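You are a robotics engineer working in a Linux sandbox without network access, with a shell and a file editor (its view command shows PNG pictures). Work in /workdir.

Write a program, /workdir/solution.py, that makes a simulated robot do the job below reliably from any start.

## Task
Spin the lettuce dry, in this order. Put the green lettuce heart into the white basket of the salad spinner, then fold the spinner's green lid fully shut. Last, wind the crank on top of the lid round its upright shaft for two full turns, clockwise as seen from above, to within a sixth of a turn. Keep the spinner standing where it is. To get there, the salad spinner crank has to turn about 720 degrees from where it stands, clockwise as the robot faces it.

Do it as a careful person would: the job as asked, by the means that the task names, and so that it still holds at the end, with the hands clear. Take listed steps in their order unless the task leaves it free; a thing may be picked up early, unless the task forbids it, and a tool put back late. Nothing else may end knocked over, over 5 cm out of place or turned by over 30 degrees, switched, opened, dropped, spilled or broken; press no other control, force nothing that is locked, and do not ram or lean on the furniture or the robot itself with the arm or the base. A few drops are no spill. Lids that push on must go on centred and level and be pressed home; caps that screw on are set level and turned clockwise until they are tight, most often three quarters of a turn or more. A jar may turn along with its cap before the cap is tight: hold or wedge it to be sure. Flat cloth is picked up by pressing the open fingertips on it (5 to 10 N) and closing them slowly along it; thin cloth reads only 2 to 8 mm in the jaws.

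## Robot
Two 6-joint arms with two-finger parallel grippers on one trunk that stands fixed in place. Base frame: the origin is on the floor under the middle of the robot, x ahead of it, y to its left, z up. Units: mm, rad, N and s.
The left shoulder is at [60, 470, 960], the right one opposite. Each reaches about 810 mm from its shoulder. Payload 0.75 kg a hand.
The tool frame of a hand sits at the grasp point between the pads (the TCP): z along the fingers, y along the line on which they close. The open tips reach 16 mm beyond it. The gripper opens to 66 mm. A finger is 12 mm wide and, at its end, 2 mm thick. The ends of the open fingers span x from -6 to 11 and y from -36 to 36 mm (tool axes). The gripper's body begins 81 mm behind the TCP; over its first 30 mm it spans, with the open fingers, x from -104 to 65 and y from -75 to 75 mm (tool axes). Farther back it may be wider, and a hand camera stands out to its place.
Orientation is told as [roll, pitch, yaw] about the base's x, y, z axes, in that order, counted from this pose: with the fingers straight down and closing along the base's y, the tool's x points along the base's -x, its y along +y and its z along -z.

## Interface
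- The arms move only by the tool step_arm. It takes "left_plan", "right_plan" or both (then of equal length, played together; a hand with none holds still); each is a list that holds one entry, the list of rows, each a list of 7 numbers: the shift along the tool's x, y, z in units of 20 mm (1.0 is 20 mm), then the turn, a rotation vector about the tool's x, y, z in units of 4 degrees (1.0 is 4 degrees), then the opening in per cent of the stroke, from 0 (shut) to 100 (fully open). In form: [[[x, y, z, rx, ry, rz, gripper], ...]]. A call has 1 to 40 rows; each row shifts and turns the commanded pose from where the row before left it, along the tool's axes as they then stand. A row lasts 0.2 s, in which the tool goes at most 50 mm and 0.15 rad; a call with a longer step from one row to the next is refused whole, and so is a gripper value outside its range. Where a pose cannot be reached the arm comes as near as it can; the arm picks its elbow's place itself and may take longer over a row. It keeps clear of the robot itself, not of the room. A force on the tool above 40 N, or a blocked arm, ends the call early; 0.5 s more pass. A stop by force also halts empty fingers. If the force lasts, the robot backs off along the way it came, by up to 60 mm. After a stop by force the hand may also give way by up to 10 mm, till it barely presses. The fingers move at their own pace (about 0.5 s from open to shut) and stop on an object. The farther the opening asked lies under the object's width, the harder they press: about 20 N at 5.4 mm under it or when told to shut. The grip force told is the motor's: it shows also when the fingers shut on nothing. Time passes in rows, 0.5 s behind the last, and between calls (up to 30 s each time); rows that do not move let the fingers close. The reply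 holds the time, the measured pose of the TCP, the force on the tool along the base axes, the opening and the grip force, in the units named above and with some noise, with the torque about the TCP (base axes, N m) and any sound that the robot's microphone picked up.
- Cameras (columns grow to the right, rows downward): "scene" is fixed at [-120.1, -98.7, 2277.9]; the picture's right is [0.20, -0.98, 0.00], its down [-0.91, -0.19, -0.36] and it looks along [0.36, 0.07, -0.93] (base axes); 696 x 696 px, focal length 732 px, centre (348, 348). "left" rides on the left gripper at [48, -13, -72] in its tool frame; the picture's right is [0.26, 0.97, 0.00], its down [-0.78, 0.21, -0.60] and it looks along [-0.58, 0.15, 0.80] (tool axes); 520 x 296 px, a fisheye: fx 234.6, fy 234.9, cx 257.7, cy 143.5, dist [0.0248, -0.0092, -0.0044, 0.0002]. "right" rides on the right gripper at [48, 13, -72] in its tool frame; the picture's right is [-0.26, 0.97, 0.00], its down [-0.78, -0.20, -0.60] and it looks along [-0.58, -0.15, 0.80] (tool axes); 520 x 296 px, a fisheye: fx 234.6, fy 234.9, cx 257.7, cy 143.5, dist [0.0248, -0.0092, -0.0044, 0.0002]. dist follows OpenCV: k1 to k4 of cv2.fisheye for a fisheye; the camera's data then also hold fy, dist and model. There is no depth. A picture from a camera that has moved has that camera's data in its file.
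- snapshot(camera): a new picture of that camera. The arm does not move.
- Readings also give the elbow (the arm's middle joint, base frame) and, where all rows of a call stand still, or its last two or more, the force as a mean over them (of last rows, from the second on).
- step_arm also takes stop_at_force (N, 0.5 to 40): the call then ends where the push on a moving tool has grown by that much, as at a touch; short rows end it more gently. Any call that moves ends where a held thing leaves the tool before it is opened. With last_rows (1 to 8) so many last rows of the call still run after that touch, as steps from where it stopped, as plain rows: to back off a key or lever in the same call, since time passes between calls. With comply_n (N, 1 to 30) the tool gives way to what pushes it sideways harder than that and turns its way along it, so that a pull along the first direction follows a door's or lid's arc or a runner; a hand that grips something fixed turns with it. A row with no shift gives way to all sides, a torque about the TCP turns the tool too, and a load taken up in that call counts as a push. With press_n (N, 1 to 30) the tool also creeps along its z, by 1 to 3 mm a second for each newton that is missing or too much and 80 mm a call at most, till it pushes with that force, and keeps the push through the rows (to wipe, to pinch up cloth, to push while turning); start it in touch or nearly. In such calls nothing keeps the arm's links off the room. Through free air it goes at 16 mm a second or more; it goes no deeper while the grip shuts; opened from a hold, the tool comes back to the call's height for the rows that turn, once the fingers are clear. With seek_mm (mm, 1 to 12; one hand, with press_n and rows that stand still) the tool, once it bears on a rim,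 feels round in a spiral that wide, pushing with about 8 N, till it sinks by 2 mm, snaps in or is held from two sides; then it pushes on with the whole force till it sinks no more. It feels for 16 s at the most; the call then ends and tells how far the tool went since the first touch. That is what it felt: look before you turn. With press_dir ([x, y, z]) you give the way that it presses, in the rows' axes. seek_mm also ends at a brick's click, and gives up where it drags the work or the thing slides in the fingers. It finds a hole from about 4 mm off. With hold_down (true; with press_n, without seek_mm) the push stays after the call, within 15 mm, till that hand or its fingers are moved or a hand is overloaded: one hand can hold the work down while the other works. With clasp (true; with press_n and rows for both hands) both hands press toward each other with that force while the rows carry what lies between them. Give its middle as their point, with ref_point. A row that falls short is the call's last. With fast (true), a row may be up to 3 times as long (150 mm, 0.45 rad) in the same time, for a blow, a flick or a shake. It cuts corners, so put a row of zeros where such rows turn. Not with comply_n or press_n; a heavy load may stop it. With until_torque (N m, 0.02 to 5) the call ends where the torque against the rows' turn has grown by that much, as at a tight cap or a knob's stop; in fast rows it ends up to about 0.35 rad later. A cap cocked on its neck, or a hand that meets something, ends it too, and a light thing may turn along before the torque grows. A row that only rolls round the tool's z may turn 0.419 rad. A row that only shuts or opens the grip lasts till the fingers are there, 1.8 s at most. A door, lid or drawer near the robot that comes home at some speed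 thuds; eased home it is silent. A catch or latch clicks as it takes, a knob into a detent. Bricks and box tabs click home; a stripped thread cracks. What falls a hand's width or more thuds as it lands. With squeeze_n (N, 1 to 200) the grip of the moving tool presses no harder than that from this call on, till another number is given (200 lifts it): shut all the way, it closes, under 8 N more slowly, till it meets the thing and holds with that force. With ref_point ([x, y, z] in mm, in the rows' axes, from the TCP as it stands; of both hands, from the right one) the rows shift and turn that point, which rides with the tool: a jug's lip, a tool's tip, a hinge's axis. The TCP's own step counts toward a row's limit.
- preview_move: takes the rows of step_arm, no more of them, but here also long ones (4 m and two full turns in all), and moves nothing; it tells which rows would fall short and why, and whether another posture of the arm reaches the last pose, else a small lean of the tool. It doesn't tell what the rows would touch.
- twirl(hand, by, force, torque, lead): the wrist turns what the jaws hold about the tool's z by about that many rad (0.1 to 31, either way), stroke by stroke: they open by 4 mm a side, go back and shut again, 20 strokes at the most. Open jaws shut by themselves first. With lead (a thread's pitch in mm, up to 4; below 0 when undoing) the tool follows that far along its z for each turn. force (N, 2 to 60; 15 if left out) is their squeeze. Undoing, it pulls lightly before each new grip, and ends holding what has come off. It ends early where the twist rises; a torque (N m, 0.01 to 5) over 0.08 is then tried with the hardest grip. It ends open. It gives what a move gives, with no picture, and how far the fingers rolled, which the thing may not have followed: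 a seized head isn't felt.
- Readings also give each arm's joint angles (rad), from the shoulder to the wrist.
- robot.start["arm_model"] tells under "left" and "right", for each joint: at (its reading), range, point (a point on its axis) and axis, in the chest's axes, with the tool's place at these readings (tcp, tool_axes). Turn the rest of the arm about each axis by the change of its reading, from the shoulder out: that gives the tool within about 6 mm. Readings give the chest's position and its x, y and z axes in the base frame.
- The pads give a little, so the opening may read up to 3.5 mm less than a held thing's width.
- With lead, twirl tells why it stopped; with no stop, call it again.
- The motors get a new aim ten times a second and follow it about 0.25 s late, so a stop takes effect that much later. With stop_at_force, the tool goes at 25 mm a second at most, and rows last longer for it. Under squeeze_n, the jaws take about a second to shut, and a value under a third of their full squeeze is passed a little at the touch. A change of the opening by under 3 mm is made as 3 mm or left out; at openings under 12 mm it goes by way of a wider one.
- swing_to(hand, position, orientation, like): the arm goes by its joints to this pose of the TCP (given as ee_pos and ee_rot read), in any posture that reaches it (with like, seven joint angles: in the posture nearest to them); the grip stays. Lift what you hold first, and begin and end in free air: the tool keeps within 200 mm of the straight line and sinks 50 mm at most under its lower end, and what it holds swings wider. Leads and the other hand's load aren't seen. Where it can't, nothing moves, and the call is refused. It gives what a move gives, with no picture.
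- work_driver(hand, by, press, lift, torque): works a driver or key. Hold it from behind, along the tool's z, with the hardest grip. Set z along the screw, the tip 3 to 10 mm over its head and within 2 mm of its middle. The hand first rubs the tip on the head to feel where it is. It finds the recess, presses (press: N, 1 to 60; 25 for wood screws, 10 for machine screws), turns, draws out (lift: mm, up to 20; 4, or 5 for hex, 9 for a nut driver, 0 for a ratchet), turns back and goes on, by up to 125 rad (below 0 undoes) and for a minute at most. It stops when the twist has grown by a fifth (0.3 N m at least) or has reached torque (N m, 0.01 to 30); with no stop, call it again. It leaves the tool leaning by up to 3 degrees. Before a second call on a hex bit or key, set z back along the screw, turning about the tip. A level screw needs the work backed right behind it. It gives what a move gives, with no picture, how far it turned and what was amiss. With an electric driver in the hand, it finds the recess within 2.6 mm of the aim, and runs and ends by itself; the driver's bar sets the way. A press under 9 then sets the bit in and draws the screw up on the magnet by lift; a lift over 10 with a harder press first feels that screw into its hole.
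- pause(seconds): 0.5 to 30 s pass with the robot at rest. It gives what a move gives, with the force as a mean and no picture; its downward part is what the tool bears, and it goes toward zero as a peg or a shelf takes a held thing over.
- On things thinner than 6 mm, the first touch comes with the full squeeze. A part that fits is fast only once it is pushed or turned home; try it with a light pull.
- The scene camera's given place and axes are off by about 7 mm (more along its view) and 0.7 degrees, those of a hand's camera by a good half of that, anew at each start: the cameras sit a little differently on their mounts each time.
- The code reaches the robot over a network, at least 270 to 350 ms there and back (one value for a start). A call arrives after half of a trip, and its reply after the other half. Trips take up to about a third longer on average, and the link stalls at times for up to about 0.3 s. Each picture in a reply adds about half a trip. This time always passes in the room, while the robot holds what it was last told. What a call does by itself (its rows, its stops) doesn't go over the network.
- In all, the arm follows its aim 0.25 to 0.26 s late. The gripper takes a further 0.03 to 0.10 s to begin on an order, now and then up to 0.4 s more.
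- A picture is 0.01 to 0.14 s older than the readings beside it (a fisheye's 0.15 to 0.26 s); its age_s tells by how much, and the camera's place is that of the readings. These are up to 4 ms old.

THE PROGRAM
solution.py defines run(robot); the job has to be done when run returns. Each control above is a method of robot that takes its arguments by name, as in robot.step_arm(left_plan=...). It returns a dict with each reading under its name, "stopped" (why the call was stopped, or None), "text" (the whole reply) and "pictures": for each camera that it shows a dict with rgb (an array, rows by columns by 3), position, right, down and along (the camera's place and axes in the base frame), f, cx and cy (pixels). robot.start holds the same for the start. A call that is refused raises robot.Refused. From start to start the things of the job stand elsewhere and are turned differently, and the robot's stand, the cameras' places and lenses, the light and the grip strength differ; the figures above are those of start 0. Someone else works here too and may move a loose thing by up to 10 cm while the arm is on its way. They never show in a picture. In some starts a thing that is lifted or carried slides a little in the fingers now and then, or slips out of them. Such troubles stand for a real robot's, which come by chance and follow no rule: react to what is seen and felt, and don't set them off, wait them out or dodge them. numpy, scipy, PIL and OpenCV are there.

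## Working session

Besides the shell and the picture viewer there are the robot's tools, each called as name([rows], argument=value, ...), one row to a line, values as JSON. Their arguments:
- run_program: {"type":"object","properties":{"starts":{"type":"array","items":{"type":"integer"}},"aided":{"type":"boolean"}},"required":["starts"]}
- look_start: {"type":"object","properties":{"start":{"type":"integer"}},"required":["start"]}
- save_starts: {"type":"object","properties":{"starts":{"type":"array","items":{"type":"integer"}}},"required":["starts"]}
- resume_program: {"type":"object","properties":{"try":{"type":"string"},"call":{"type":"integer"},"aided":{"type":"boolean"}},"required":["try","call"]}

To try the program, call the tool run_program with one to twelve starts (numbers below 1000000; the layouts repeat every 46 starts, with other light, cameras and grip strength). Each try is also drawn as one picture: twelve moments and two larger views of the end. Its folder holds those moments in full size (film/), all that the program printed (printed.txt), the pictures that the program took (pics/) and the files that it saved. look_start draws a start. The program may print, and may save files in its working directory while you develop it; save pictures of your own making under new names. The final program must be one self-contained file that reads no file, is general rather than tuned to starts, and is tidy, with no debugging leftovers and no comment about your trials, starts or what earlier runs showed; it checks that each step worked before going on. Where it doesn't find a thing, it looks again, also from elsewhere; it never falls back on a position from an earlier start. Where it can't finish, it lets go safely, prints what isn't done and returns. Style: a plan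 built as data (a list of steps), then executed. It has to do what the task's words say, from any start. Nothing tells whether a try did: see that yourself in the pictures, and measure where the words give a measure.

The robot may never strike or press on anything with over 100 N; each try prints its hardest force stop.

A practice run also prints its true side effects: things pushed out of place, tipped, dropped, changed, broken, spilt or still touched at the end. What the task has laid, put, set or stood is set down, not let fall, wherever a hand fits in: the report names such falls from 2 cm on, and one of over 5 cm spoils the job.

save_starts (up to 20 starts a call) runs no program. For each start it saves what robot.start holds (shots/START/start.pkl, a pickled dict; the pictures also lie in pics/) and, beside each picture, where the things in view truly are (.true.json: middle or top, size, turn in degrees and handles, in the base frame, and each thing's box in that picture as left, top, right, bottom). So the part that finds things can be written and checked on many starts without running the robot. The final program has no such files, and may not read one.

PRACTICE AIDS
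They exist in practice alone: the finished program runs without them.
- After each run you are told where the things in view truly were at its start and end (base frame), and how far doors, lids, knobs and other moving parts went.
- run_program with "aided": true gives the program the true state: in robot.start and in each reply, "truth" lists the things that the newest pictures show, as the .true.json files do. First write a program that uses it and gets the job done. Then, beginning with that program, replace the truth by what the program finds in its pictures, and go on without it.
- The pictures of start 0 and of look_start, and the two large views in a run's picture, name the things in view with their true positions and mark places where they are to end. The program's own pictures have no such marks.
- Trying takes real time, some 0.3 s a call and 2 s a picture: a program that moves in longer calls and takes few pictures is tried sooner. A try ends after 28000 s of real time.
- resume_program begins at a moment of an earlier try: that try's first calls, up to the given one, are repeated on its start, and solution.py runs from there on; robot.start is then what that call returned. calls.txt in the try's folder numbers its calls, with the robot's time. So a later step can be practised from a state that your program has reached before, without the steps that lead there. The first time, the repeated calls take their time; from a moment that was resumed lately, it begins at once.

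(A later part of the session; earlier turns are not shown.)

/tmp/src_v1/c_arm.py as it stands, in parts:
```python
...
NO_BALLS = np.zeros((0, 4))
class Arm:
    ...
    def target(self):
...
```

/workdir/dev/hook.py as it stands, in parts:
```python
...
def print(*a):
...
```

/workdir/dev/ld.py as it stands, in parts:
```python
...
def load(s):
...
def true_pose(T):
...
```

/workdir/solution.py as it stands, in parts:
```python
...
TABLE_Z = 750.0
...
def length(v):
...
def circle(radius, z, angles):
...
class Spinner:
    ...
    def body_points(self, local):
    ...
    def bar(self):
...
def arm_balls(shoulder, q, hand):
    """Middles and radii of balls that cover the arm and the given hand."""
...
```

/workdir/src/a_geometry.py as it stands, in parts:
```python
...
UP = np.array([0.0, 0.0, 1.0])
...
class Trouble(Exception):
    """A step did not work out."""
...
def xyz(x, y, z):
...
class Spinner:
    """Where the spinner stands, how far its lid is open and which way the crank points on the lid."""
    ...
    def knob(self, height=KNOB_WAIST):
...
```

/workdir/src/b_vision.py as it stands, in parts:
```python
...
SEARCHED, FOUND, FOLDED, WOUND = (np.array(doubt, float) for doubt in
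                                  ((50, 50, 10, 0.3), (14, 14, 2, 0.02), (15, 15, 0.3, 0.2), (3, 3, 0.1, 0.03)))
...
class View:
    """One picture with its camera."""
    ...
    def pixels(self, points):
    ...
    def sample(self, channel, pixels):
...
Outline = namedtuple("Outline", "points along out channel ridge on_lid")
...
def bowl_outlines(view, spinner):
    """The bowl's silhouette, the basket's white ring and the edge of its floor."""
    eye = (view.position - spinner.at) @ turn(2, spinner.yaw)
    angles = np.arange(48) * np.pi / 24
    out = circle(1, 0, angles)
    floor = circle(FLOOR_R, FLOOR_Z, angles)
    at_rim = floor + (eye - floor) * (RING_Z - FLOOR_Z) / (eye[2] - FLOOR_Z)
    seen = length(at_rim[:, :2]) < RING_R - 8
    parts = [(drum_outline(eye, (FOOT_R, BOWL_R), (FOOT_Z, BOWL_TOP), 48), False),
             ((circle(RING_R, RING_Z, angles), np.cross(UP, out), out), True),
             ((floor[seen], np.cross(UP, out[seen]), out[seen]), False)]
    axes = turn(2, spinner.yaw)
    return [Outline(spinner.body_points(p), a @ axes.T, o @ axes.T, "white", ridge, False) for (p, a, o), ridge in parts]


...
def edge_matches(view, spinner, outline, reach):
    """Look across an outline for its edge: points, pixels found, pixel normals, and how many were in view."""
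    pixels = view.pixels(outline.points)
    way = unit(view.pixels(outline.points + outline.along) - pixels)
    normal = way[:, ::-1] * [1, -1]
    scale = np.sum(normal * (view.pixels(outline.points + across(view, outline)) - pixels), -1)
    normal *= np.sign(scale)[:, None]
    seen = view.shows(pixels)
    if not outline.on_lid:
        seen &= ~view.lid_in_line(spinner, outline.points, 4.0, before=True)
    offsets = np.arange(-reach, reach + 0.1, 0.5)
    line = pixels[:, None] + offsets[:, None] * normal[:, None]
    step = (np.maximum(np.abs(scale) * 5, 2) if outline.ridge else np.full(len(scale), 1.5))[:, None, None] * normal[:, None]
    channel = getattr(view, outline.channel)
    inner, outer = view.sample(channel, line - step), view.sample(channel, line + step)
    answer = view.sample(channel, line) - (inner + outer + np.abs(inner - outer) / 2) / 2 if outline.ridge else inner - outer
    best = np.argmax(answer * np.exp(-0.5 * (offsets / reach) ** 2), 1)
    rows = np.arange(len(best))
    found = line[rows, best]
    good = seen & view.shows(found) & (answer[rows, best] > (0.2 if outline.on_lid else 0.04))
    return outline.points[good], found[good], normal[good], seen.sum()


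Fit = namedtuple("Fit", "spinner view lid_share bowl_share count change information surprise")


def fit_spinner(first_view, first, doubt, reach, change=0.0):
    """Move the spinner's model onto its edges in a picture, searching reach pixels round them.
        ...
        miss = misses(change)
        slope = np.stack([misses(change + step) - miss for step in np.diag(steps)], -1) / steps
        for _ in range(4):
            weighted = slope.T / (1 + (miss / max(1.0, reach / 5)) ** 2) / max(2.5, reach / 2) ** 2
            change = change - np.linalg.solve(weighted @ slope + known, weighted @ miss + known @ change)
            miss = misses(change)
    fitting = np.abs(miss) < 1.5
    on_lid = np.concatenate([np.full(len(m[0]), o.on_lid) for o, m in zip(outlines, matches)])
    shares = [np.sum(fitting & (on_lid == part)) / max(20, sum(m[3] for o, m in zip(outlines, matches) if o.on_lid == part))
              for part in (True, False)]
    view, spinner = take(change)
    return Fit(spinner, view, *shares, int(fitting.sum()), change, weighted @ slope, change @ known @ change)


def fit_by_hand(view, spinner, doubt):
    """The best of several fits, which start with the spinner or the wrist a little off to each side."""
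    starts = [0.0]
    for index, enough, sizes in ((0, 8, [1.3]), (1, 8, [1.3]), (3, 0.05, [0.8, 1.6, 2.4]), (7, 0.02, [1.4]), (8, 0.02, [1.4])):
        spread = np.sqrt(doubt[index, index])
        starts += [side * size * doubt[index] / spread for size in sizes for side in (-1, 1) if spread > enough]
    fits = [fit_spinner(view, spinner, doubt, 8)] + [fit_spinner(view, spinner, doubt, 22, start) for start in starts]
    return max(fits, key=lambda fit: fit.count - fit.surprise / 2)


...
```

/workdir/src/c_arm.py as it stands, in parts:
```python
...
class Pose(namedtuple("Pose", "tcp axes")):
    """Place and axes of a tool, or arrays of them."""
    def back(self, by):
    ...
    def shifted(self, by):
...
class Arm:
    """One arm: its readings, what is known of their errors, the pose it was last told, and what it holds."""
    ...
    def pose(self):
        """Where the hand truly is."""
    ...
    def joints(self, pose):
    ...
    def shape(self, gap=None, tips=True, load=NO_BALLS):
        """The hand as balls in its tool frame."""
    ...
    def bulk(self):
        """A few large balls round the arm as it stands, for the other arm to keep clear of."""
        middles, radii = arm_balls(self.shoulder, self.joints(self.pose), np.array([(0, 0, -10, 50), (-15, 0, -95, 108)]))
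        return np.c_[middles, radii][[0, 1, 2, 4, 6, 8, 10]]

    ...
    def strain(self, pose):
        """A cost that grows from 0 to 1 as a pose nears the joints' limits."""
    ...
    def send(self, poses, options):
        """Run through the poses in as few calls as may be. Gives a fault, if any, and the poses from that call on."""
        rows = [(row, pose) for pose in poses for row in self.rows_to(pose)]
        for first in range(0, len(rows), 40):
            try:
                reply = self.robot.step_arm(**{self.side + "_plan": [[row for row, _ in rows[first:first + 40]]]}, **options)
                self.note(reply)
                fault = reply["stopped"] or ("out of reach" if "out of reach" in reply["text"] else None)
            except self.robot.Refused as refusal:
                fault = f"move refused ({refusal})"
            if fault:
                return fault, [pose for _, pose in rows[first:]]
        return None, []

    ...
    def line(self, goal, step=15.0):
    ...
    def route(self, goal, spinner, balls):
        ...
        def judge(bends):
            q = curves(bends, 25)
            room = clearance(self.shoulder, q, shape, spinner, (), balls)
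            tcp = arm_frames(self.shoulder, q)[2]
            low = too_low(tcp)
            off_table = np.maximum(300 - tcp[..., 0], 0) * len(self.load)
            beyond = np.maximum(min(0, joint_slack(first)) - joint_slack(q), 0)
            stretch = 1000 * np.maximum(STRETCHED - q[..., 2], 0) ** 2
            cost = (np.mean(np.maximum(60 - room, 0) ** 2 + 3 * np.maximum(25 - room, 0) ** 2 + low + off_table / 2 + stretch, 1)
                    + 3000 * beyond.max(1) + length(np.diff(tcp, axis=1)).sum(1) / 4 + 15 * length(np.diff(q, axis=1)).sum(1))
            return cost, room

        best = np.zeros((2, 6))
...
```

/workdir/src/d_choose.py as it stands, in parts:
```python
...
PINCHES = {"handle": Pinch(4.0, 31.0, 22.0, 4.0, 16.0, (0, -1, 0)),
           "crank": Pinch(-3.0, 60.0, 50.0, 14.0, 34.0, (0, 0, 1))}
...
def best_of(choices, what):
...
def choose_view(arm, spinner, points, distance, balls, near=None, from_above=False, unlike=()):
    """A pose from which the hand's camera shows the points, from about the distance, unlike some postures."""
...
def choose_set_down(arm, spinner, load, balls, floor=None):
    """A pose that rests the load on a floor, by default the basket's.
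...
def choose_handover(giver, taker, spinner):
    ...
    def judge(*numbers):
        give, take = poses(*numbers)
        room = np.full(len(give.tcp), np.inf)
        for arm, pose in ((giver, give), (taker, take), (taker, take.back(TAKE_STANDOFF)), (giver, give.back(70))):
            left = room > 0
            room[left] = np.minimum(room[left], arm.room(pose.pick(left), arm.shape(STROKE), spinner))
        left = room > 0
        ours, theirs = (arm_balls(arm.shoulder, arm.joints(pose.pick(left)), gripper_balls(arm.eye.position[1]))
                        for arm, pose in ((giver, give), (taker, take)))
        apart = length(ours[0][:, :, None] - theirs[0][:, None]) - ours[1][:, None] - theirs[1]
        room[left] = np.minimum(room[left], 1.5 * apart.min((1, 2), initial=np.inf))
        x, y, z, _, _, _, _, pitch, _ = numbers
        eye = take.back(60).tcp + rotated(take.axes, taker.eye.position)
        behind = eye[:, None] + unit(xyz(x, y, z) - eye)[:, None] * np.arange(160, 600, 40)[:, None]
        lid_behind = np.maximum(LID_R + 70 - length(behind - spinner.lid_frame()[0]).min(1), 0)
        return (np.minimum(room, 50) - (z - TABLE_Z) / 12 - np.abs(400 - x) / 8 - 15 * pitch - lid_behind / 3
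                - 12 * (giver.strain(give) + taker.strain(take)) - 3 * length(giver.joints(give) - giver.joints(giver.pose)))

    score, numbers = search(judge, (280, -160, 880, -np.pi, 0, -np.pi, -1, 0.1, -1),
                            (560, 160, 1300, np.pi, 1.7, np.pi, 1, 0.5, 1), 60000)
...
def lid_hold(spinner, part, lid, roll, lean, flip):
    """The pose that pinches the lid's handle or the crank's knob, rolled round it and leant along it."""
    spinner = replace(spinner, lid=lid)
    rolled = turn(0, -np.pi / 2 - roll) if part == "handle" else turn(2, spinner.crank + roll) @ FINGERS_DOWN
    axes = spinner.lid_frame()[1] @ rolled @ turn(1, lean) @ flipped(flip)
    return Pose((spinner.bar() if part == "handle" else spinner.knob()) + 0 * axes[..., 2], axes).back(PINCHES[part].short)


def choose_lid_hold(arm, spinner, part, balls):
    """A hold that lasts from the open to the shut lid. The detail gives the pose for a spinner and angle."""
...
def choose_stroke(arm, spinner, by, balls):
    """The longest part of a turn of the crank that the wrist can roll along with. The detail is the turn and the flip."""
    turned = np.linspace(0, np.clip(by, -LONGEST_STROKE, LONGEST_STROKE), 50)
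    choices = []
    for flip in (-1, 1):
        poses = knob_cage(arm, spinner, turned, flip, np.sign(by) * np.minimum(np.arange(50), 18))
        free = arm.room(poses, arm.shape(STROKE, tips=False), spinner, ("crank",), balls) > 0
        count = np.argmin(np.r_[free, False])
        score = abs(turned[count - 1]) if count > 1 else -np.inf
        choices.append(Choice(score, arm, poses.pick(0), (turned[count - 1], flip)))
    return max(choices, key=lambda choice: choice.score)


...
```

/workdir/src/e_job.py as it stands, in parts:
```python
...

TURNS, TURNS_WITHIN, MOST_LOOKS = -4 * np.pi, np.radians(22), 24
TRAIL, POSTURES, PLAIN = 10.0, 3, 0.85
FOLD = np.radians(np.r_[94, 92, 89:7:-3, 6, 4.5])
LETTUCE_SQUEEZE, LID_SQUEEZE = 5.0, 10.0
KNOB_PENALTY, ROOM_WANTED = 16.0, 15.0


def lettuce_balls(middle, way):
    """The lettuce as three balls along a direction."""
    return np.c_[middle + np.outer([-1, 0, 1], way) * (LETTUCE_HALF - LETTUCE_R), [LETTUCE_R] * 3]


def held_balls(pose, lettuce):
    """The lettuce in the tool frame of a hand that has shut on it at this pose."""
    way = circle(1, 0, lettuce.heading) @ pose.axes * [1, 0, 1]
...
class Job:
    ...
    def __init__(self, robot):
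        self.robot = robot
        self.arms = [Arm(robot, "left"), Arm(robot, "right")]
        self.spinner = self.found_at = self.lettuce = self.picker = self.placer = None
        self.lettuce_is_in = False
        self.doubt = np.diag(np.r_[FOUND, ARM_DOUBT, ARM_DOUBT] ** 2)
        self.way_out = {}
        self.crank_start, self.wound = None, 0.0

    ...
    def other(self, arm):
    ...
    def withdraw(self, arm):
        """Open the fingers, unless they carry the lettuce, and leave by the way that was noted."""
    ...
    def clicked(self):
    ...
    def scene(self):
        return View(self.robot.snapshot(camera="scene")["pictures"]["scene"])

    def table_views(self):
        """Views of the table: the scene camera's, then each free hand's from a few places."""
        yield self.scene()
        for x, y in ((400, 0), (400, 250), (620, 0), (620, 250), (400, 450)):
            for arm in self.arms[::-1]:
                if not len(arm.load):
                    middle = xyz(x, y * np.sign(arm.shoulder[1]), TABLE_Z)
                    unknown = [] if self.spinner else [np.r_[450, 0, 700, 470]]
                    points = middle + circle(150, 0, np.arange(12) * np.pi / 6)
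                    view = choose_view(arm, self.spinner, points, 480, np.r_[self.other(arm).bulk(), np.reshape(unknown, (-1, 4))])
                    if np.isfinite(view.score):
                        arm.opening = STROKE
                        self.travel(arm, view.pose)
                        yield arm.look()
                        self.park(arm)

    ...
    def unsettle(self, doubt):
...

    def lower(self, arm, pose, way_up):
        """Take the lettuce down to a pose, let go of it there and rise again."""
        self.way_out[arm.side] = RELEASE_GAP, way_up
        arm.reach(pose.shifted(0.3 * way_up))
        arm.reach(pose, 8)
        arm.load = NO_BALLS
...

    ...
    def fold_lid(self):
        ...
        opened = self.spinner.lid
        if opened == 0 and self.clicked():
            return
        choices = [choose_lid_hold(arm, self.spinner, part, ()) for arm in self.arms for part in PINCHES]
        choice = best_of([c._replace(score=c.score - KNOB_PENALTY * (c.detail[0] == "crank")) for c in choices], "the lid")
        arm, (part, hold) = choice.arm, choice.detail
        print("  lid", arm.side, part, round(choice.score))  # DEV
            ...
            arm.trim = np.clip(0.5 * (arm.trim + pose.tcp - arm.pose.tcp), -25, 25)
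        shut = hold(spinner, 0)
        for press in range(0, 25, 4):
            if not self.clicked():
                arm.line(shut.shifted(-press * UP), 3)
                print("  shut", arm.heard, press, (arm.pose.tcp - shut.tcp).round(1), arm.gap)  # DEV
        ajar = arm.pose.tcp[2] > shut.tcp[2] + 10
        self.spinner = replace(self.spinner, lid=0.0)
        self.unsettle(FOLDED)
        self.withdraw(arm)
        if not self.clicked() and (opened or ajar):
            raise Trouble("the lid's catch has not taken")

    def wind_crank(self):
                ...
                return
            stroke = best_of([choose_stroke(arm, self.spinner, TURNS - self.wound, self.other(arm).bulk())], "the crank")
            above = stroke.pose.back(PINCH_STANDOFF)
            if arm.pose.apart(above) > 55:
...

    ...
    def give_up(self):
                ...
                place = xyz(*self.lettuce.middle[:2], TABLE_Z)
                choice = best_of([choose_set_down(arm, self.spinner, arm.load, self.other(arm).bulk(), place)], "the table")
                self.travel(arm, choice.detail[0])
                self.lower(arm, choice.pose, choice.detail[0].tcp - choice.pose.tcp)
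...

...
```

View /workdir/runs/018_start138/film.png

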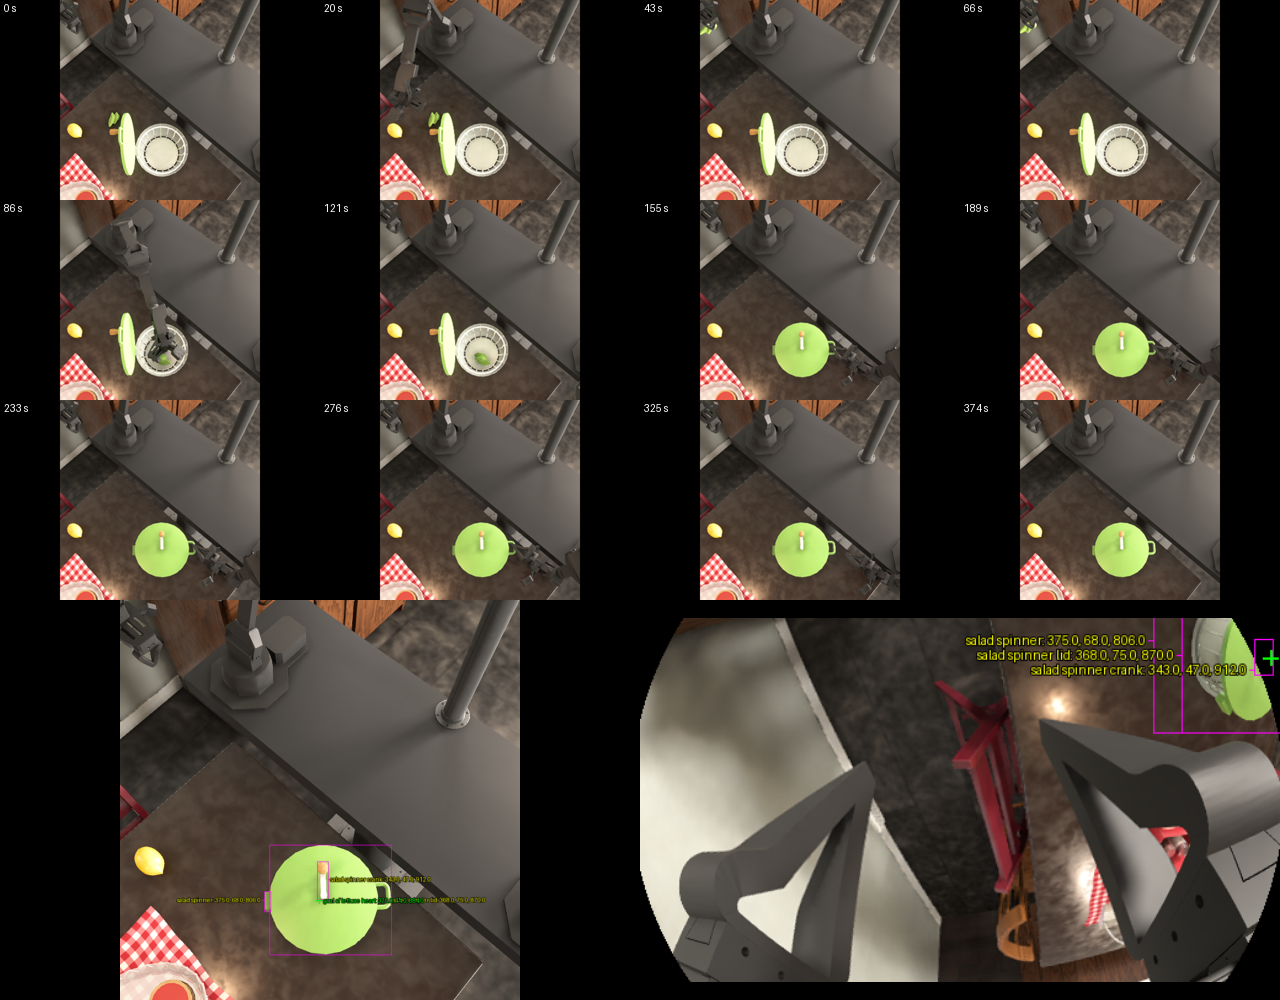

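```bash
cd /workdir && for r in runs/01[3-7]_*; do echo "$r $(grep -E '^  (lid [lr]|shut)' $r/dev.txt | tr '\n' ';' | cut -c1-220)"; done; sed -n 58,68p runs/018_start138/moves.txt | cut -c1-200; grep -n "^6[0-7] " runs/018_start138/moves.txt | cut -c1-160
```

```text
runs/013_start11 
runs/013_start13   lid left handle 16;  shut click 0 [3.  0.7 0.8] 6.2;
runs/013_start18   lid left handle 24;  shut click 0 [-0.9  0.4  1.8] 7.1;
runs/013_start21   lid right handle 24;  lid right handle 24;  shut  0 [ 2.5 -3.2 -1.1] 9.8;  shut click 4 [ 2.5 -3.2 -4.7] 9.8;
runs/013_start22   lid left handle 20;  lid left handle 20;  lid left handle 20;  shut  0 [-0.6  0.2  0.7] 6.5;  shut click 4 [-0.8  0.1 -2.4] 6.5;
runs/013_start27   lid right handle 21;  lid right handle 19;  shut click 0 [-0.8  0.1  0.8] 7.2;
runs/013_start33   lid left handle 16;
runs/013_start5   lid right handle 25;  shut click 0 [ 2.5 -2.8  4.5] 6.7;
runs/014_start11   lid left handle 19;  shut  0 [-4.  -2.4  0.6] 6.7;  shut click 4 [-3.9 -2.3 -2.6] 6.7;
runs/014_start12   lid left handle 20;  shut click 0 [-1.6 -1.7  1. ] 9.6;
runs/014_start16   lid left handle 22;  shut click 0 [0.2 0.8 3.3] 7.6;
runs/014_start19   lid left handle 19;  shut click 0 [0.9 0.7 1.3] 9.9;
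runs/014_start21   lid right handle 24;  shut  0 [ 2.5 -3.2 -0.2] 9.8;  shut click 4 [ 2.4 -3.1 -3.7] 9.8;
runs/014_start22   lid left handle 20;  lid left handle 20;  shut  0 [-1.5 -0.1 -0.3] 7.1;  shut click 4 [-1.2 -0.  -3.9] 7.1;
runs/014_start25   lid left handle 22;  shut  0 [-0.9 -0.4  0.4] 6.1;  shut click 4 [-0.8 -0.5 -2.8] 6.1;
runs/014_start29   lid left crank 17;  shut click 0 [-0.8 -1.3 -1.6] 20.3;
runs/014_start34   lid left handle 18;  shut  0 [-1.5  0.3  1.5] 6.6;  shut  4 [-1.4  0.4 -2.1] 6.6;  shut click 8 [-1.2  0.4 -5.6] 6.6;
runs/014_start35   lid left crank 17;  shut click 0 [-0.3  0.3  0.9] 20.1;
runs/015_start46   lid left handle 18;  shut click 0 [-0.2 -0.   2.8] 9.9;
runs/015_start48   lid right handle 24;  shut click 0 [-0.9 -0.   2.4] 6.6;
runs/015_start61   lid right handle 24;  shut click 0 [ 4.  -3.2  2.5] 6.5;
runs/015_start63   lid left handle 27;  shut click 0 [-2.6 -2.   1.9] 9.5;
runs/015_start66   lid right handle 26;  shut click 0 [ 5.1 -3.6 -0.3] 9.7;
runs/015_start69   lid left handle 28;  shut click 0 [-1.1  0.1 -0.4] 7.4;
runs/015_start72   lid left handle 23;  shut click 0 [ 1.7  1.8 -1.3] 8.1;
runs/015_start74   lid left handle 22;  shut click 0 [1.2 1.2 2.8] 7.3;
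runs/015_start76   lid left handle 24;  shut click 0 [1.4 0.5 2.4] 6.6;
runs/015_start78   lid left handle 22;  shut  0 [1.8 0.9 2.6] 7.3;  shut click 4 [ 1.7  0.9 -1.3] 7.3;
runs/016_start100   lid left handle 23;  shut click 0 [2.4 1.1 5.7] 6.7;
runs/016_start103   lid left handle 19;  shut click 0 [-3.3 -1.3 -0.5] 6.8;
runs/016_start113   lid right handle 24;  shut click 0 [ 2.  -3.1 -3.4] 9.7;
runs/016_start92 
runs/016_start94   lid right handle 24;  shut click 0 [ 1.3 -0.3  2.3] 9.9;
runs/016_start96 
runs/017_start100   lid left handle 22;  shut click 0 [0.5 0.6 4.4] 7.0;
runs/017_start25   lid left handle 22;  shut click 0 [1.8 1.3 0.1] 6.5;
runs/017_start31   lid left handle 19;  shut click 0 [0.9 0.3 3.9] 9.2;
runs/017_start61   lid right handle 23;  shut click 0 [-0.9  0.7  1.1] 7.3;
runs/017_start74   lid left handle 21;  shut click 0 [1.9 0.1 3. ] 7.3;
runs/017_start9   lid right handle 20;  shut click 0 [-1.9 -0.2 -2.4] 6.2;
58 t142.2 left step_arm n6 [ 307.2  135.1 1032.4] miss [-0.2 -1.7  3.1] F[2.0, -7.5, 2.4] gap 9.8 []
59 t144.3 left step_arm n6 [281.2 164.8 953.6] miss [ 0.4  1.3 -1.8] F[-1.6, 2.2, 6.9] gap 9.8 []
60 t146.3 left step_arm n6 [274.1 172.  886.1] miss [ 2.4 -0.7  1.1] F[-9.1, 2.8, 8.3] gap 7.0 []
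61 t148.5 left step_arm n7 [274.8 172.3 867.2] miss [ 3.2 -0.5  3. ] F[-6.7, -0.1, 11.9] gap 6.6 ['heard: click']
62 t149.7 left step_arm n2 [274.9 172.1 867.2] miss [ 3.3 -0.7  7. ] F[-10.5, 7.7, 18.5] gap 6.6 []
63 t150.9 left step_arm n2 [275.  172.  867.1] miss [ 3.4 -0.8 10.9] F[-10.5, 7.0, 23.7] gap 6.6 []
64 t152.2 left step_arm n2 [275.4 171.6 867.2] miss [ 3.8 -1.2 15. ] F[-10.6, 10.8, 29.3] gap 6.6 []
65 t153.4 left step_arm n2 [276.6 170.6 867. ] miss [ 5.  -2.2 18.8] F[-11.2, 7.5, 33.6] gap 6.6 []
66 t154.7 left step_arm n2 [276.8 170.  867.3] miss [ 5.2 -2.8 23.1] F[1.1, 1.7, 1.3] gap 6.2 ['stopped in row 2 (left hand): the force on the tool passed its limit at 40 N (the readings are from afte
67 t156.1 left step_arm n2 [276.7 170.1 865.5] miss [-0.1  0.1 -1.8] F[0.0, -1.2, -7.8] gap 22.2 []
68 t158.3 left step_arm n7 [268.8 224.6 873.9] miss [0.5 0.6 0.1] F[4.1, -4.5, -13.8] gap 22.2 []
60:60 t146.3 left step_arm n6 [274.1 172.  886.1] miss [ 2.4 -0.7  1.1] F[-9.1, 2.8, 8.3] gap 7.0 []
61:61 t148.5 left step_arm n7 [274.8 172.3 867.2] miss [ 3.2 -0.5  3. ] F[-6.7, -0.1, 11.9] gap 6.6 ['heard: click']
62:62 t149.7 left step_arm n2 [274.9 172.1 867.2] miss [ 3.3 -0.7  7. ] F[-10.5, 7.7, 18.5] gap 6.6 []
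63:63 t150.9 left step_arm n2 [275.  172.  867.1] miss [ 3.4 -0.8 10.9] F[-10.5, 7.0, 23.7] gap 6.6 []
64:64 t152.2 left step_arm n2 [275.4 171.6 867.2] miss [ 3.8 -1.2 15. ] F[-10.6, 10.8, 29.3] gap 6.6 []
65:65 t153.4 left step_arm n2 [276.6 170.6 867. ] miss [ 5.  -2.2 18.8] F[-11.2, 7.5, 33.6] gap 6.6 []
66:66 t154.7 left step_arm n2 [276.8 170.  867.3] miss [ 5.2 -2.8 23.1] F[1.1, 1.7, 1.3] gap 6.2 ['stopped in row 2 (left hand): the force on the tool passed it
67:67 t156.1 left step_arm n2 [276.7 170.1 865.5] miss [-0.1  0.1 -1.8] F[0.0, -1.2, -7.8] gap 22.2 []
```

```bash
cd /workdir && python3 - <<'E'
p='/workdir/src/e_job.py'
s=open(p).read()
def sub(old,new):
    global s
    assert s.count(old)==1,(s.count(old),old)
    s=s.replace(old,new)
sub('''        shut = hold(spinner, 0)
        for press in range(0, 25, 4):
            if not self.clicked():
                arm.line(shut.shifted(-press * UP), 3)
                print("  shut", arm.heard, press, (arm.pose.tcp - shut.tcp).round(1), arm.gap)  # DEV
        ajar = arm.pose.tcp[2] > shut.tcp[2] + 10
        self.spinner = replace(self.spinner, lid=0.0)
        self.unsettle(FOLDED)
        self.withdraw(arm)
        if not self.clicked() and (opened or ajar):
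            raise Trouble("the lid's catch has not taken")
''','''        self.lid_is_shut = self.press_home(arm, part, hold(spinner, 0))
        self.spinner = replace(self.spinner, lid=0.0)
        self.unsettle(FOLDED)
        self.withdraw(arm)
        if not self.lid_is_shut:
            raise Trouble("the lid's catch has not taken")
''')
sub('''        if opened == 0 and self.clicked():
            return
''','''        if opened == 0 and (self.lid_is_shut or self.clicked()):
            return
''')
sub('''        self.lettuce_is_in = False
''','''        self.lettuce_is_in = self.lid_is_shut = False
''')
sub('''    def lower(self, arm, pose, way_up):
''','''    def press_home(self, arm, part, shut):
        """Push the lid down in small steps. Tells whether its catch clicks or it bears the hand at the shut height."""
        for press in range(0, 29, 4):
            if self.clicked():
                break
            if press and arm.pose.tcp[2] > arm.target.tcp[2] + FIRM_PRESS:
                return arm.gap > PINCHES[part].least and arm.pose.tcp[2] < shut.tcp[2] + AJAR
            arm.line(shut.shifted(-press * UP), 3)
            print("  shut", arm.heard, press, (arm.pose.tcp - shut.tcp).round(1), arm.gap)  # DEV
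        return self.clicked()

    def lower(self, arm, pose, way_up):
''')
sub('''TURNS, TURNS_WITHIN, MOST_LOOKS = -4 * np.pi, np.radians(22), 24
TRAIL, POSTURES, PLAIN = 10.0, 3, 0.85
FOLD = np.radians(np.r_[94, 92, 89:7:-3, 6, 4.5])
LETTUCE_SQUEEZE, LID_SQUEEZE = 5.0, 10.0
KNOB_PENALTY, ROOM_WANTED = 16.0, 15.0
''','''LETTUCE_SQUEEZE, LID_SQUEEZE = 5.0, 10.0
# From how many postures a hand first measures the spinner, and the clearance it wants in the basket.
POSTURES, ROOM_WANTED = 3, 15.0
# The lid's angles on its way down, and by how much a hold on its handle is preferred to one on the knob.
FOLD, KNOB_PENALTY = np.radians(np.r_[94, 92, 89:7:-3, 6, 4.5]), 16.0
# How far the aim lies under a hand that presses firmly, and how far a lid that is ajar holds the hand up.
FIRM_PRESS, AJAR = 11.0, 10.0
TURNS, TURNS_WITHIN, MOST_LOOKS = -4 * np.pi, np.radians(22), 24
# How far the hand trails its aim in winding, and the score of a knob that shows beyond doubt.
TRAIL, PLAIN = 10.0, 0.85
''')
open(p,'w').write(s)
E
awk 'length>120 && !/# DEV$/ {print FILENAME":"FNR": "length}' src/*.py; python3 -m pyflakes --version; python3 -m pycodestyle --version; python3 -m flake8 --version
```

```text
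src/b_vision.py:149: 121
src/b_vision.py:197: 125
src/b_vision.py:200: 125
src/b_vision.py:241: 124
src/b_vision.py:250: 127
src/c_arm.py:83: 122
src/c_arm.py:126: 125
src/c_arm.py:198: 129
src/c_arm.py:199: 126
src/d_choose.py:158: 125
src/d_choose.py:170: 123
src/d_choose.py:214: 122
src/e_job.py:86: 131
src/e_job.py:367: 123
src/e_job.py:400: 121
src/e_job.py:457: 124
python3.13: No module named pyflakes
python3.13: No module named pycodestyle
python3.13: No module named flake8
```

```bash
cd /workdir && python3 - <<'E'
import re
def edit(p,pairs):
    s=open(p).read()
    for old,new in pairs:
        assert s.count(old)==1,(p,s.count(old),old)
        s=s.replace(old,new)
    open(p,'w').write(s)
edit('src/b_vision.py',[
('''    return [Outline(spinner.body_points(p), a @ axes.T, o @ axes.T, "white", ridge, False) for (p, a, o), ridge in parts]
''','''    return [Outline(spinner.body_points(points), along @ axes.T, out @ axes.T, "white", ridge, False)
            for (points, along, out), ridge in parts]
'''),
('''    step = (np.maximum(np.abs(scale) * 5, 2) if outline.ridge else np.full(len(scale), 1.5))[:, None, None] * normal[:, None]
''','''    width = np.maximum(np.abs(scale) * 5, 2) if outline.ridge else np.full(len(scale), 1.5)
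    step = width[:, None, None] * normal[:, None]
'''),
('''    answer = view.sample(channel, line) - (inner + outer + np.abs(inner - outer) / 2) / 2 if outline.ridge else inner - outer
''','''    answer = inner - outer
    if outline.ridge:
        answer = view.sample(channel, line) - (inner + outer + np.abs(answer) / 2) / 2
'''),
('''    shares = [np.sum(fitting & (on_lid == part)) / max(20, sum(m[3] for o, m in zip(outlines, matches) if o.on_lid == part))
              for part in (True, False)]
''','''    shares = []
    for part in (True, False):
        in_view = sum(m[3] for o, m in zip(outlines, matches) if o.on_lid == part)
        shares.append(np.sum(fitting & (on_lid == part)) / max(20, in_view))
'''),
('''    for index, enough, sizes in ((0, 8, [1.3]), (1, 8, [1.3]), (3, 0.05, [0.8, 1.6, 2.4]), (7, 0.02, [1.4]), (8, 0.02, [1.4])):
''','''    for index, enough, sizes in FIT_STARTS:
'''),
('''Fit = namedtuple("Fit", "spinner view lid_share bowl_share count change information surprise")
''','''Fit = namedtuple("Fit", "spinner view lid_share bowl_share count change information surprise")
# Which unknown a fit starts off from its guess, from what doubt on, and by how many times that doubt.
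FIT_STARTS = ((0, 8, [1.3]), (1, 8, [1.3]), (3, 0.05, [0.8, 1.6, 2.4]), (7, 0.02, [1.4]), (8, 0.02, [1.4]))
'''),
])
edit('src/c_arm.py',[
('''        middles, radii = arm_balls(self.shoulder, self.joints(self.pose), np.array([(0, 0, -10, 50), (-15, 0, -95, 108)]))
''','''        hand = np.array([(0, 0, -10, 50), (-15, 0, -95, 108)])
        middles, radii = arm_balls(self.shoulder, self.joints(self.pose), hand)
'''),
('''            try:
                reply = self.robot.step_arm(**{self.side + "_plan": [[row for row, _ in rows[first:first + 40]]]}, **options)
''','''            plan = {self.side + "_plan": [[row for row, _ in rows[first:first + 40]]]}
            try:
                reply = self.robot.step_arm(**plan, **options)
'''),
('''            cost = (np.mean(np.maximum(60 - room, 0) ** 2 + 3 * np.maximum(25 - room, 0) ** 2 + low + off_table / 2 + stretch, 1)
                    + 3000 * beyond.max(1) + length(np.diff(tcp, axis=1)).sum(1) / 4 + 15 * length(np.diff(q, axis=1)).sum(1))
            return cost, room
''','''            near = np.maximum(60 - room, 0) ** 2 + 3 * np.maximum(25 - room, 0) ** 2
            way = np.sum(length(np.diff(tcp, axis=1)) / 4 + 15 * length(np.diff(q, axis=1)), 1)
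            return np.mean(near + low + off_table / 2 + stretch, 1) + 3000 * beyond.max(1) + way, room
'''),
])
edit('src/d_choose.py',[
('''        return (np.minimum(room, 50) - (z - TABLE_Z) / 12 - np.abs(400 - x) / 8 - 15 * pitch - lid_behind / 3
                - 12 * (giver.strain(give) + taker.strain(take)) - 3 * length(giver.joints(give) - giver.joints(giver.pose)))
''','''        return (np.minimum(room, 50) - (z - TABLE_Z) / 12 - np.abs(400 - x) / 8 - 15 * pitch - lid_behind / 3
                - 12 * (giver.strain(give) + taker.strain(take))
                - 3 * length(giver.joints(give) - giver.joints(giver.pose)))
'''),
('''    return Pose((spinner.bar() if part == "handle" else spinner.knob()) + 0 * axes[..., 2], axes).back(PINCHES[part].short)
''','''    return Pose(spinner.bar() if part == "handle" else spinner.knob(), axes).back(PINCHES[part].short)
'''),
('''    """The longest part of a turn of the crank that the wrist can roll along with. The detail is the turn and the flip."""
''','''    """The longest part of a turn of the crank that the wrist can follow. The detail is that turn and the flip."""
'''),
])
edit('src/e_job.py',[
('''                    unknown = [] if self.spinner else [np.r_[450, 0, 700, 470]]
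                    points = middle + circle(150, 0, np.arange(12) * np.pi / 6)
                    view = choose_view(arm, self.spinner, points, 480, np.r_[self.other(arm).bulk(), np.reshape(unknown, (-1, 4))])
''','''                    balls = np.r_[self.other(arm).bulk(), NO_BALLS if self.spinner else OVER_TABLE]
                    points = middle + circle(150, 0, np.arange(12) * np.pi / 6)
                    view = choose_view(arm, self.spinner, points, 480, balls)
'''),
('''LETTUCE_SQUEEZE, LID_SQUEEZE = 5.0, 10.0
''','''LETTUCE_SQUEEZE, LID_SQUEEZE = 5.0, 10.0
# A ball that holds the spinner wherever it may stand.
OVER_TABLE = np.array([(450.0, 0.0, 700.0, 470.0)])
'''),
('''        choice = best_of([c._replace(score=c.score - KNOB_PENALTY * (c.detail[0] == "crank")) for c in choices], "the lid")
''','''        choices = [each._replace(score=each.score - KNOB_PENALTY * (each.detail[0] == "crank")) for each in choices]
        choice = best_of(choices, "the lid")
'''),
('''            stroke = best_of([choose_stroke(arm, self.spinner, TURNS - self.wound, self.other(arm).bulk())], "the crank")
''','''            stroke = choose_stroke(arm, self.spinner, TURNS - self.wound, self.other(arm).bulk())
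            stroke = best_of([stroke], "the crank")
'''),
('''                choice = best_of([choose_set_down(arm, self.spinner, arm.load, self.other(arm).bulk(), place)], "the table")
''','''                choice = choose_set_down(arm, self.spinner, arm.load, self.other(arm).bulk(), place)
                choice = best_of([choice], "the table")
'''),
])
E
python3 dev/build.py && awk 'length>120 {print FILENAME":"FNR": "length}' solution.py
cat > dev/unused.py <<'E'
import ast,collections,re
src=open('/workdir/solution.py').read(); t=ast.parse(src)
loads=collections.Counter()
for n in ast.walk(t):
    if isinstance(n,ast.Name) and isinstance(n.ctx,ast.Load): loads[n.id]+=1
    if isinstance(n,ast.Attribute) and isinstance(n.ctx,ast.Load): loads[n.attr]+=1
for n in ast.walk(t):
    if isinstance(n,(ast.FunctionDef,ast.ClassDef)) and not loads[n.name] and not n.name.startswith('__'): print('unused def',n.name)
    if isinstance(n,ast.Attribute) and isinstance(n.ctx,ast.Store) and not loads[n.attr]: print('unused attr',n.attr)
    if isinstance(n,(ast.Import,ast.ImportFrom)):
        for a in n.names:
            if not loads[a.asname or a.name]: print('unused import',a.name)
for n in t.body:
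    if isinstance(n,ast.Assign):
        for m in ast.walk(n):
            if isinstance(m,ast.Name) and isinstance(m.ctx,ast.Store) and not loads[m.id]: print('unused const',m.id)
for f in ast.walk(t):
    if isinstance(f,ast.FunctionDef):
        l={m.id for m in ast.walk(f) if isinstance(m,ast.Name) and isinstance(m.ctx,ast.Load)}
        for m in ast.walk(f):
            if isinstance(m,ast.Name) and isinstance(m.ctx,ast.Store) and m.id not in l and m.id!='_': print('unused local',f.name,m.id)
        for a in f.args.args:
            if a.arg not in l and a.arg not in('self','_'): print('unused arg',f.name,a.arg)
print([l for l in src.split('\n') if 'print' in l or 'DEV' in l])
print(len(re.findall(r'\n\n\n\n',src)))
E
python3 dev/unused.py; cat dev/t_plan.py | head -50
```

```text
unused def run
unused attr wood
unused attr white
['                print(f"backing off: {trouble}")', '            print(f"giving up: {trouble}")', '            print(f"{step.name}: {trouble}")', '                print("Not done: " + "; ".join(names[index:]))', '    print("Done: the lettuce is in the basket, the lid is shut and the crank has made two turns.")']
0
import sys,time; sys.path[:0]=['/workdir/src','/workdir/dev']
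from e_job import *; from ld import *
np.set_printoptions(legacy='1.25',suppress=True,linewidth=170)
class Rb: pass
def desc(p): return round(np.degrees(np.arccos(-p.axes[2,2])))
for s in [int(a) for a in sys.argv[1:]] or range(36):
    st,T=load(s); x,y,yaw=true_pose(T); sp=Spinner(np.array([x,y,0]),yaw); rb=Rb(); rb.start=st
    L,R=Arm(rb,'left'),Arm(rb,'right'); out=[s,round(x),round(y),round(np.degrees(yaw))]
    for part in('handle','crank'):
        c=max((choose_lid_hold(a,sp,part,()) for a in(L,R)),key=lambda c:c.score); out+=[part,c.arm.side[0],np.round(c.score)]
        if np.isfinite(c.score): out+=[np.round(np.degrees(c.detail[1].__closure__[0].cell_contents[:4]))]
    print(*out)
```

```bash
cd /workdir && cat dev/ld.py; ls shots | tr '\n' ' '; cat shots/3/pics/*scene*.true.json 2>/dev/null | head -c 1500 || ls shots/3
```

```text
import json,pickle,numpy as np
def load(s):
    st=pickle.load(open(f'/workdir/shots/{s}/start.pkl','rb'))
    T={x['name']:x for x in json.load(open(f'/workdir/shots/{s}/pics/000_scene.true.json'))['things']}
    return st,T
def true_pose(T):
    ax=np.array(T['salad spinner lid']['axis']); yaw=np.radians(T['salad spinner']['yaw'])
    return np.r_[np.array(T['salad spinner']['centre'][:2])-8*np.array([-np.sin(yaw),np.cos(yaw)]),yaw]
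0 1 10 11 12 13 14 15 16 17 18 19 2 20 21 22 23 24 25 26 27 28 29 3 30 31 32 33 34 35 4 5 6 7 8 9 {"time_s": 0.0, "things": [{"name": "lettuce heart", "centre": [721.0, -149.0, 766.0], "corners": [[745.0, -119.0, 762.0], [739.0, -107.0, 771.0], [695.0, -169.0, 755.0], [710.0, -184.0, 759.0]], "top_z": 788.0, "box": [252, 544, 287, 571]}, {"name": "salad spinner", "centre": [477.0, -5.0, 806.0], "size": [230.0, 240.0, 112.0], "yaw": 56.0, "tilt": 0, "foot_top_z": [750.0, 862.0], "box": [281, 389, 389, 497]}, {"name": "salad spinner lid", "centre": [375.0, 64.0, 1001.0], "handles": [[368.0, 69.0, 1139.0]], "moves": "turns", "axis": [-0.56, -0.83, 0.0], "pivot": [380.0, 61.0, 874.0], "now": 95.0, "shut_open": [0.0, 95.0], "box": [322, 332, 425, 416]}, {"name": "salad spinner crank", "centre": [362.0, 119.0, 996.0], "handles": [[359.0, 135.0, 995.0]], "moves": "turns", "axis": [-0.82, 0.56, -0.09], "pivot": [366.0, 71.0, 998.0], "now": 0.0, "shut_open": [0.0, 360.0], "box": [403, 359, 418, 375]}]}
```

```bash
cd /workdir && cat > dev/t_low.py <<'E'
import sys,time; sys.path[:0]=['/workdir/src','/workdir/dev']
from e_job import *; from ld import *
from multiprocessing import Pool
np.set_printoptions(legacy='1.25',suppress=True,linewidth=170)
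class Rb: pass
def one(s):
    st,T=load(s); x,y,yaw=true_pose(T); sp=Spinner(np.array([x,y,0]),yaw); rb=Rb(); rb.start=st
    L,R=Arm(rb,'left'),Arm(rb,'right')
    cs=[choose_lid_hold(a,sp,part,()) for a in(L,R) for part in PINCHES]
    c=max(cs,key=lambda c:c.score-KNOB_PENALTY*(c.detail[0]=='crank')); part,hold=c.detail; a=c.arm
    lows=[]
    for p in (hold(sp,0),hold(sp,0).back(55)):
        m,r=arm_balls(a.shoulder,a.joints(p),a.shape(24)); z=m[:,2]-r-750; i=np.argmin(z); lows.append((round(z[i]),m[i,:2].round()))
    return f"{s} {round(x)} {round(y)} {round(np.degrees(yaw))} {a.side} {part} {c.score:.0f} tilt {np.degrees(np.arccos(-hold(sp,0).axes[2,2])):.0f} low {lows}"
with Pool(4) as p:
    for l in p.map(one,range(36)): print(l)
E
cd dev && time OMP_NUM_THREADS=1 python3 t_low.py
```

```text
0 369 73 -135 left handle 18 tilt 88 low [(41, array([284., 260.])), (42, array([278., 315.]))]
1 561 69 -2 left crank 29 tilt 37 low [(159, array([616.,  53.])), (203, array([583.,  59.]))]
2 398 -101 -26 right handle 24 tilt 96 low [(30, array([ 317., -302.])), (25, array([ 301., -354.]))]
3 484 -9 56 right handle 22 tilt 56 low [(98, array([605., -87.])), (129, array([ 606., -132.]))]
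4 458 60 100 left crank 33 tilt 3 low [(157, array([436., 109.])), (212, array([436., 112.]))]
5 448 -75 11 right handle 25 tilt 96 low [(29, array([ 465., -292.])), (24, array([ 445., -343.]))]
6 447 48 101 left crank 33 tilt 4 low [(157, array([424.,  96.])), (212, array([424., 100.]))]
7 531 71 -15 left crank 31 tilt 31 low [(158, array([580.,  44.])), (205, array([554.,  55.]))]
8 347 6 174 left handle 23 tilt 91 low [(38, array([367., 232.])), (37, array([355., 286.]))]
9 301 -24 -167 left handle 20 tilt 92 low [(36, array([266., 194.])), (34, array([261., 249.]))]
10 323 -4 -175 left handle 22 tilt 93 low [(34, array([324., 219.])), (31, array([316., 273.]))]
11 361 13 -70 left handle 19 tilt 43 low [(98, array([226., -38.])), (138, array([191., -23.]))]
12 449 139 -127 left handle 19 tilt 85 low [(46, array([320., 314.])), (51, array([297., 364.]))]
13 392 105 75 left handle 19 tilt 9 low [(101, array([515.,  73.])), (156, array([508.,  78.]))]
14 368 70 -175 left handle 25 tilt 94 low [(33, array([351., 293.])), (29, array([332., 344.]))]
15 441 -90 -3 right handle 24 tilt 94 low [(32, array([ 426., -312.])), (28, array([ 406., -363.]))]
16 442 100 -159 left handle 23 tilt 96 low [(30, array([378., 311.])), (24, array([353., 359.]))]
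17 466 106 -43 left handle 27 tilt 69 low [(75, array([274., -25.])), (94, array([222., -30.]))]
18 371 31 179 left handle 23 tilt 96 low [(30, array([384., 251.])), (24, array([375., 305.]))]
19 362 3 -159 left handle 20 tilt 97 low [(29, array([298., 209.])), (22, array([286., 263.]))]
20 402 -29 23 right handle 25 tilt 95 low [(30, array([ 461., -239.])), (25, array([ 450., -293.]))]
21 438 20 58 right handle 24 tilt 68 low [(80, array([ 594., -149.])), (100, array([ 600., -200.]))]
22 350 42 -78 left handle 20 tilt 44 low [(97, array([209.,  11.])), (137, array([174.,  26.]))]
23 390 60 -38 left handle 28 tilt 54 low [(96, array([304., -53.])), (129, array([262., -66.]))]
24 478 114 75 left crank 33 tilt 6 low [(157, array([480., 170.])), (212, array([478., 165.]))]
25 343 86 -92 left handle 22 tilt 44 low [(97, array([199.,  91.])), (137, array([166., 109.]))]
26 393 -24 -52 left handle 23 tilt 52 low [(98, array([ 281., -116.])), (132, array([ 239., -104.]))]
27 365 -68 -97 right handle 20 tilt 43 low [(97, array([223., -50.])), (137, array([187., -62.]))]
28 426 106 -144 left handle 22 tilt 96 low [(30, array([320., 293.])), (24, array([301., 345.]))]
29 438 55 87 left crank 33 tilt 6 low [(157, array([428., 110.])), (212, array([427., 104.]))]
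30 393 89 -161 left handle 24 tilt 94 low [(33, array([345., 305.])), (29, array([327., 356.]))]
31 553 29 142 left handle 19 tilt 86 low [(45, array([625., 227.])), (49, array([612., 281.]))]
32 392 78 95 left handle 23 tilt 31 low [(101, array([541.,  89.])), (148, array([550., 115.]))]
33 405 35 -91 left handle 16 tilt 45 low [(97, array([262.,  37.])), (135, array([227.,  55.]))]
34 384 16 -69 left handle 19 tilt 49 low [(97, array([250., -37.])), (133, array([211., -26.]))]
35 436 60 75 left crank 33 tilt 5 low [(157, array([436., 111.])), (212, array([437., 116.]))]
real	0m7.687s
user	0m14.175s
sys	0m0.437s
```

```bash
cd /workdir && cat > dev/t_low2.py <<'E'
import sys,time; sys.path[:0]=['/workdir/src','/workdir/dev']
from e_job import *; from ld import *
from multiprocessing import Pool
class Rb: pass
def one(s):
    st,T=load(s); x,y,yaw=true_pose(T); sp=Spinner(np.array([x,y,0]),yaw); rb=Rb(); rb.start=st
    L,R=Arm(rb,'left'),Arm(rb,'right')
    cs=[choose_lid_hold(a,sp,part,()) for a in(L,R) for part in PINCHES]
    c=max(cs,key=lambda c:c.score-KNOB_PENALTY*(c.detail[0]=='crank')); part,hold=c.detail; a=c.arm
    v=View(st['pictures']['scene']); im=np.ascontiguousarray(st['pictures']['scene']['rgb'][...,::-1]).astype(np.uint8)
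    im=(255*(im/255.)**0.7).astype(np.uint8)
    for p in (hold(sp,0),hold(sp,0).back(55)):
        m,r=arm_balls(a.shoulder,a.joints(p),a.shape(24)); z=m[:,2]-r-750
        for mi,ri,zi in zip(m,r,z):
            if zi<90:
                u=v.pixels(xyz(mi[0],mi[1],770)); cv2.circle(im,tuple(int(k) for k in u),int(ri*732/1600*0.7),(0,0,255) if zi<50 else (0,255,255),1)
    im=im[230:696,40:640]; cv2.putText(im,str(s),(5,30),0,1,(255,255,255),2)
    return cv2.resize(im,None,fx=.64,fy=.64,interpolation=cv2.INTER_AREA)
S=[0,2,5,8,9,10,12,14,15,16,18,19,20,28,30,31,21,17,3,23]
with Pool(4) as p: ims=p.map(one,S)
cv2.imwrite('/tmp/low.png',np.vstack([np.hstack(ims[i:i+5]) for i in range(0,20,5)]))
E
cd dev && OMP_NUM_THREADS=1 python3 t_low2.py
```

```text
(no output)
```

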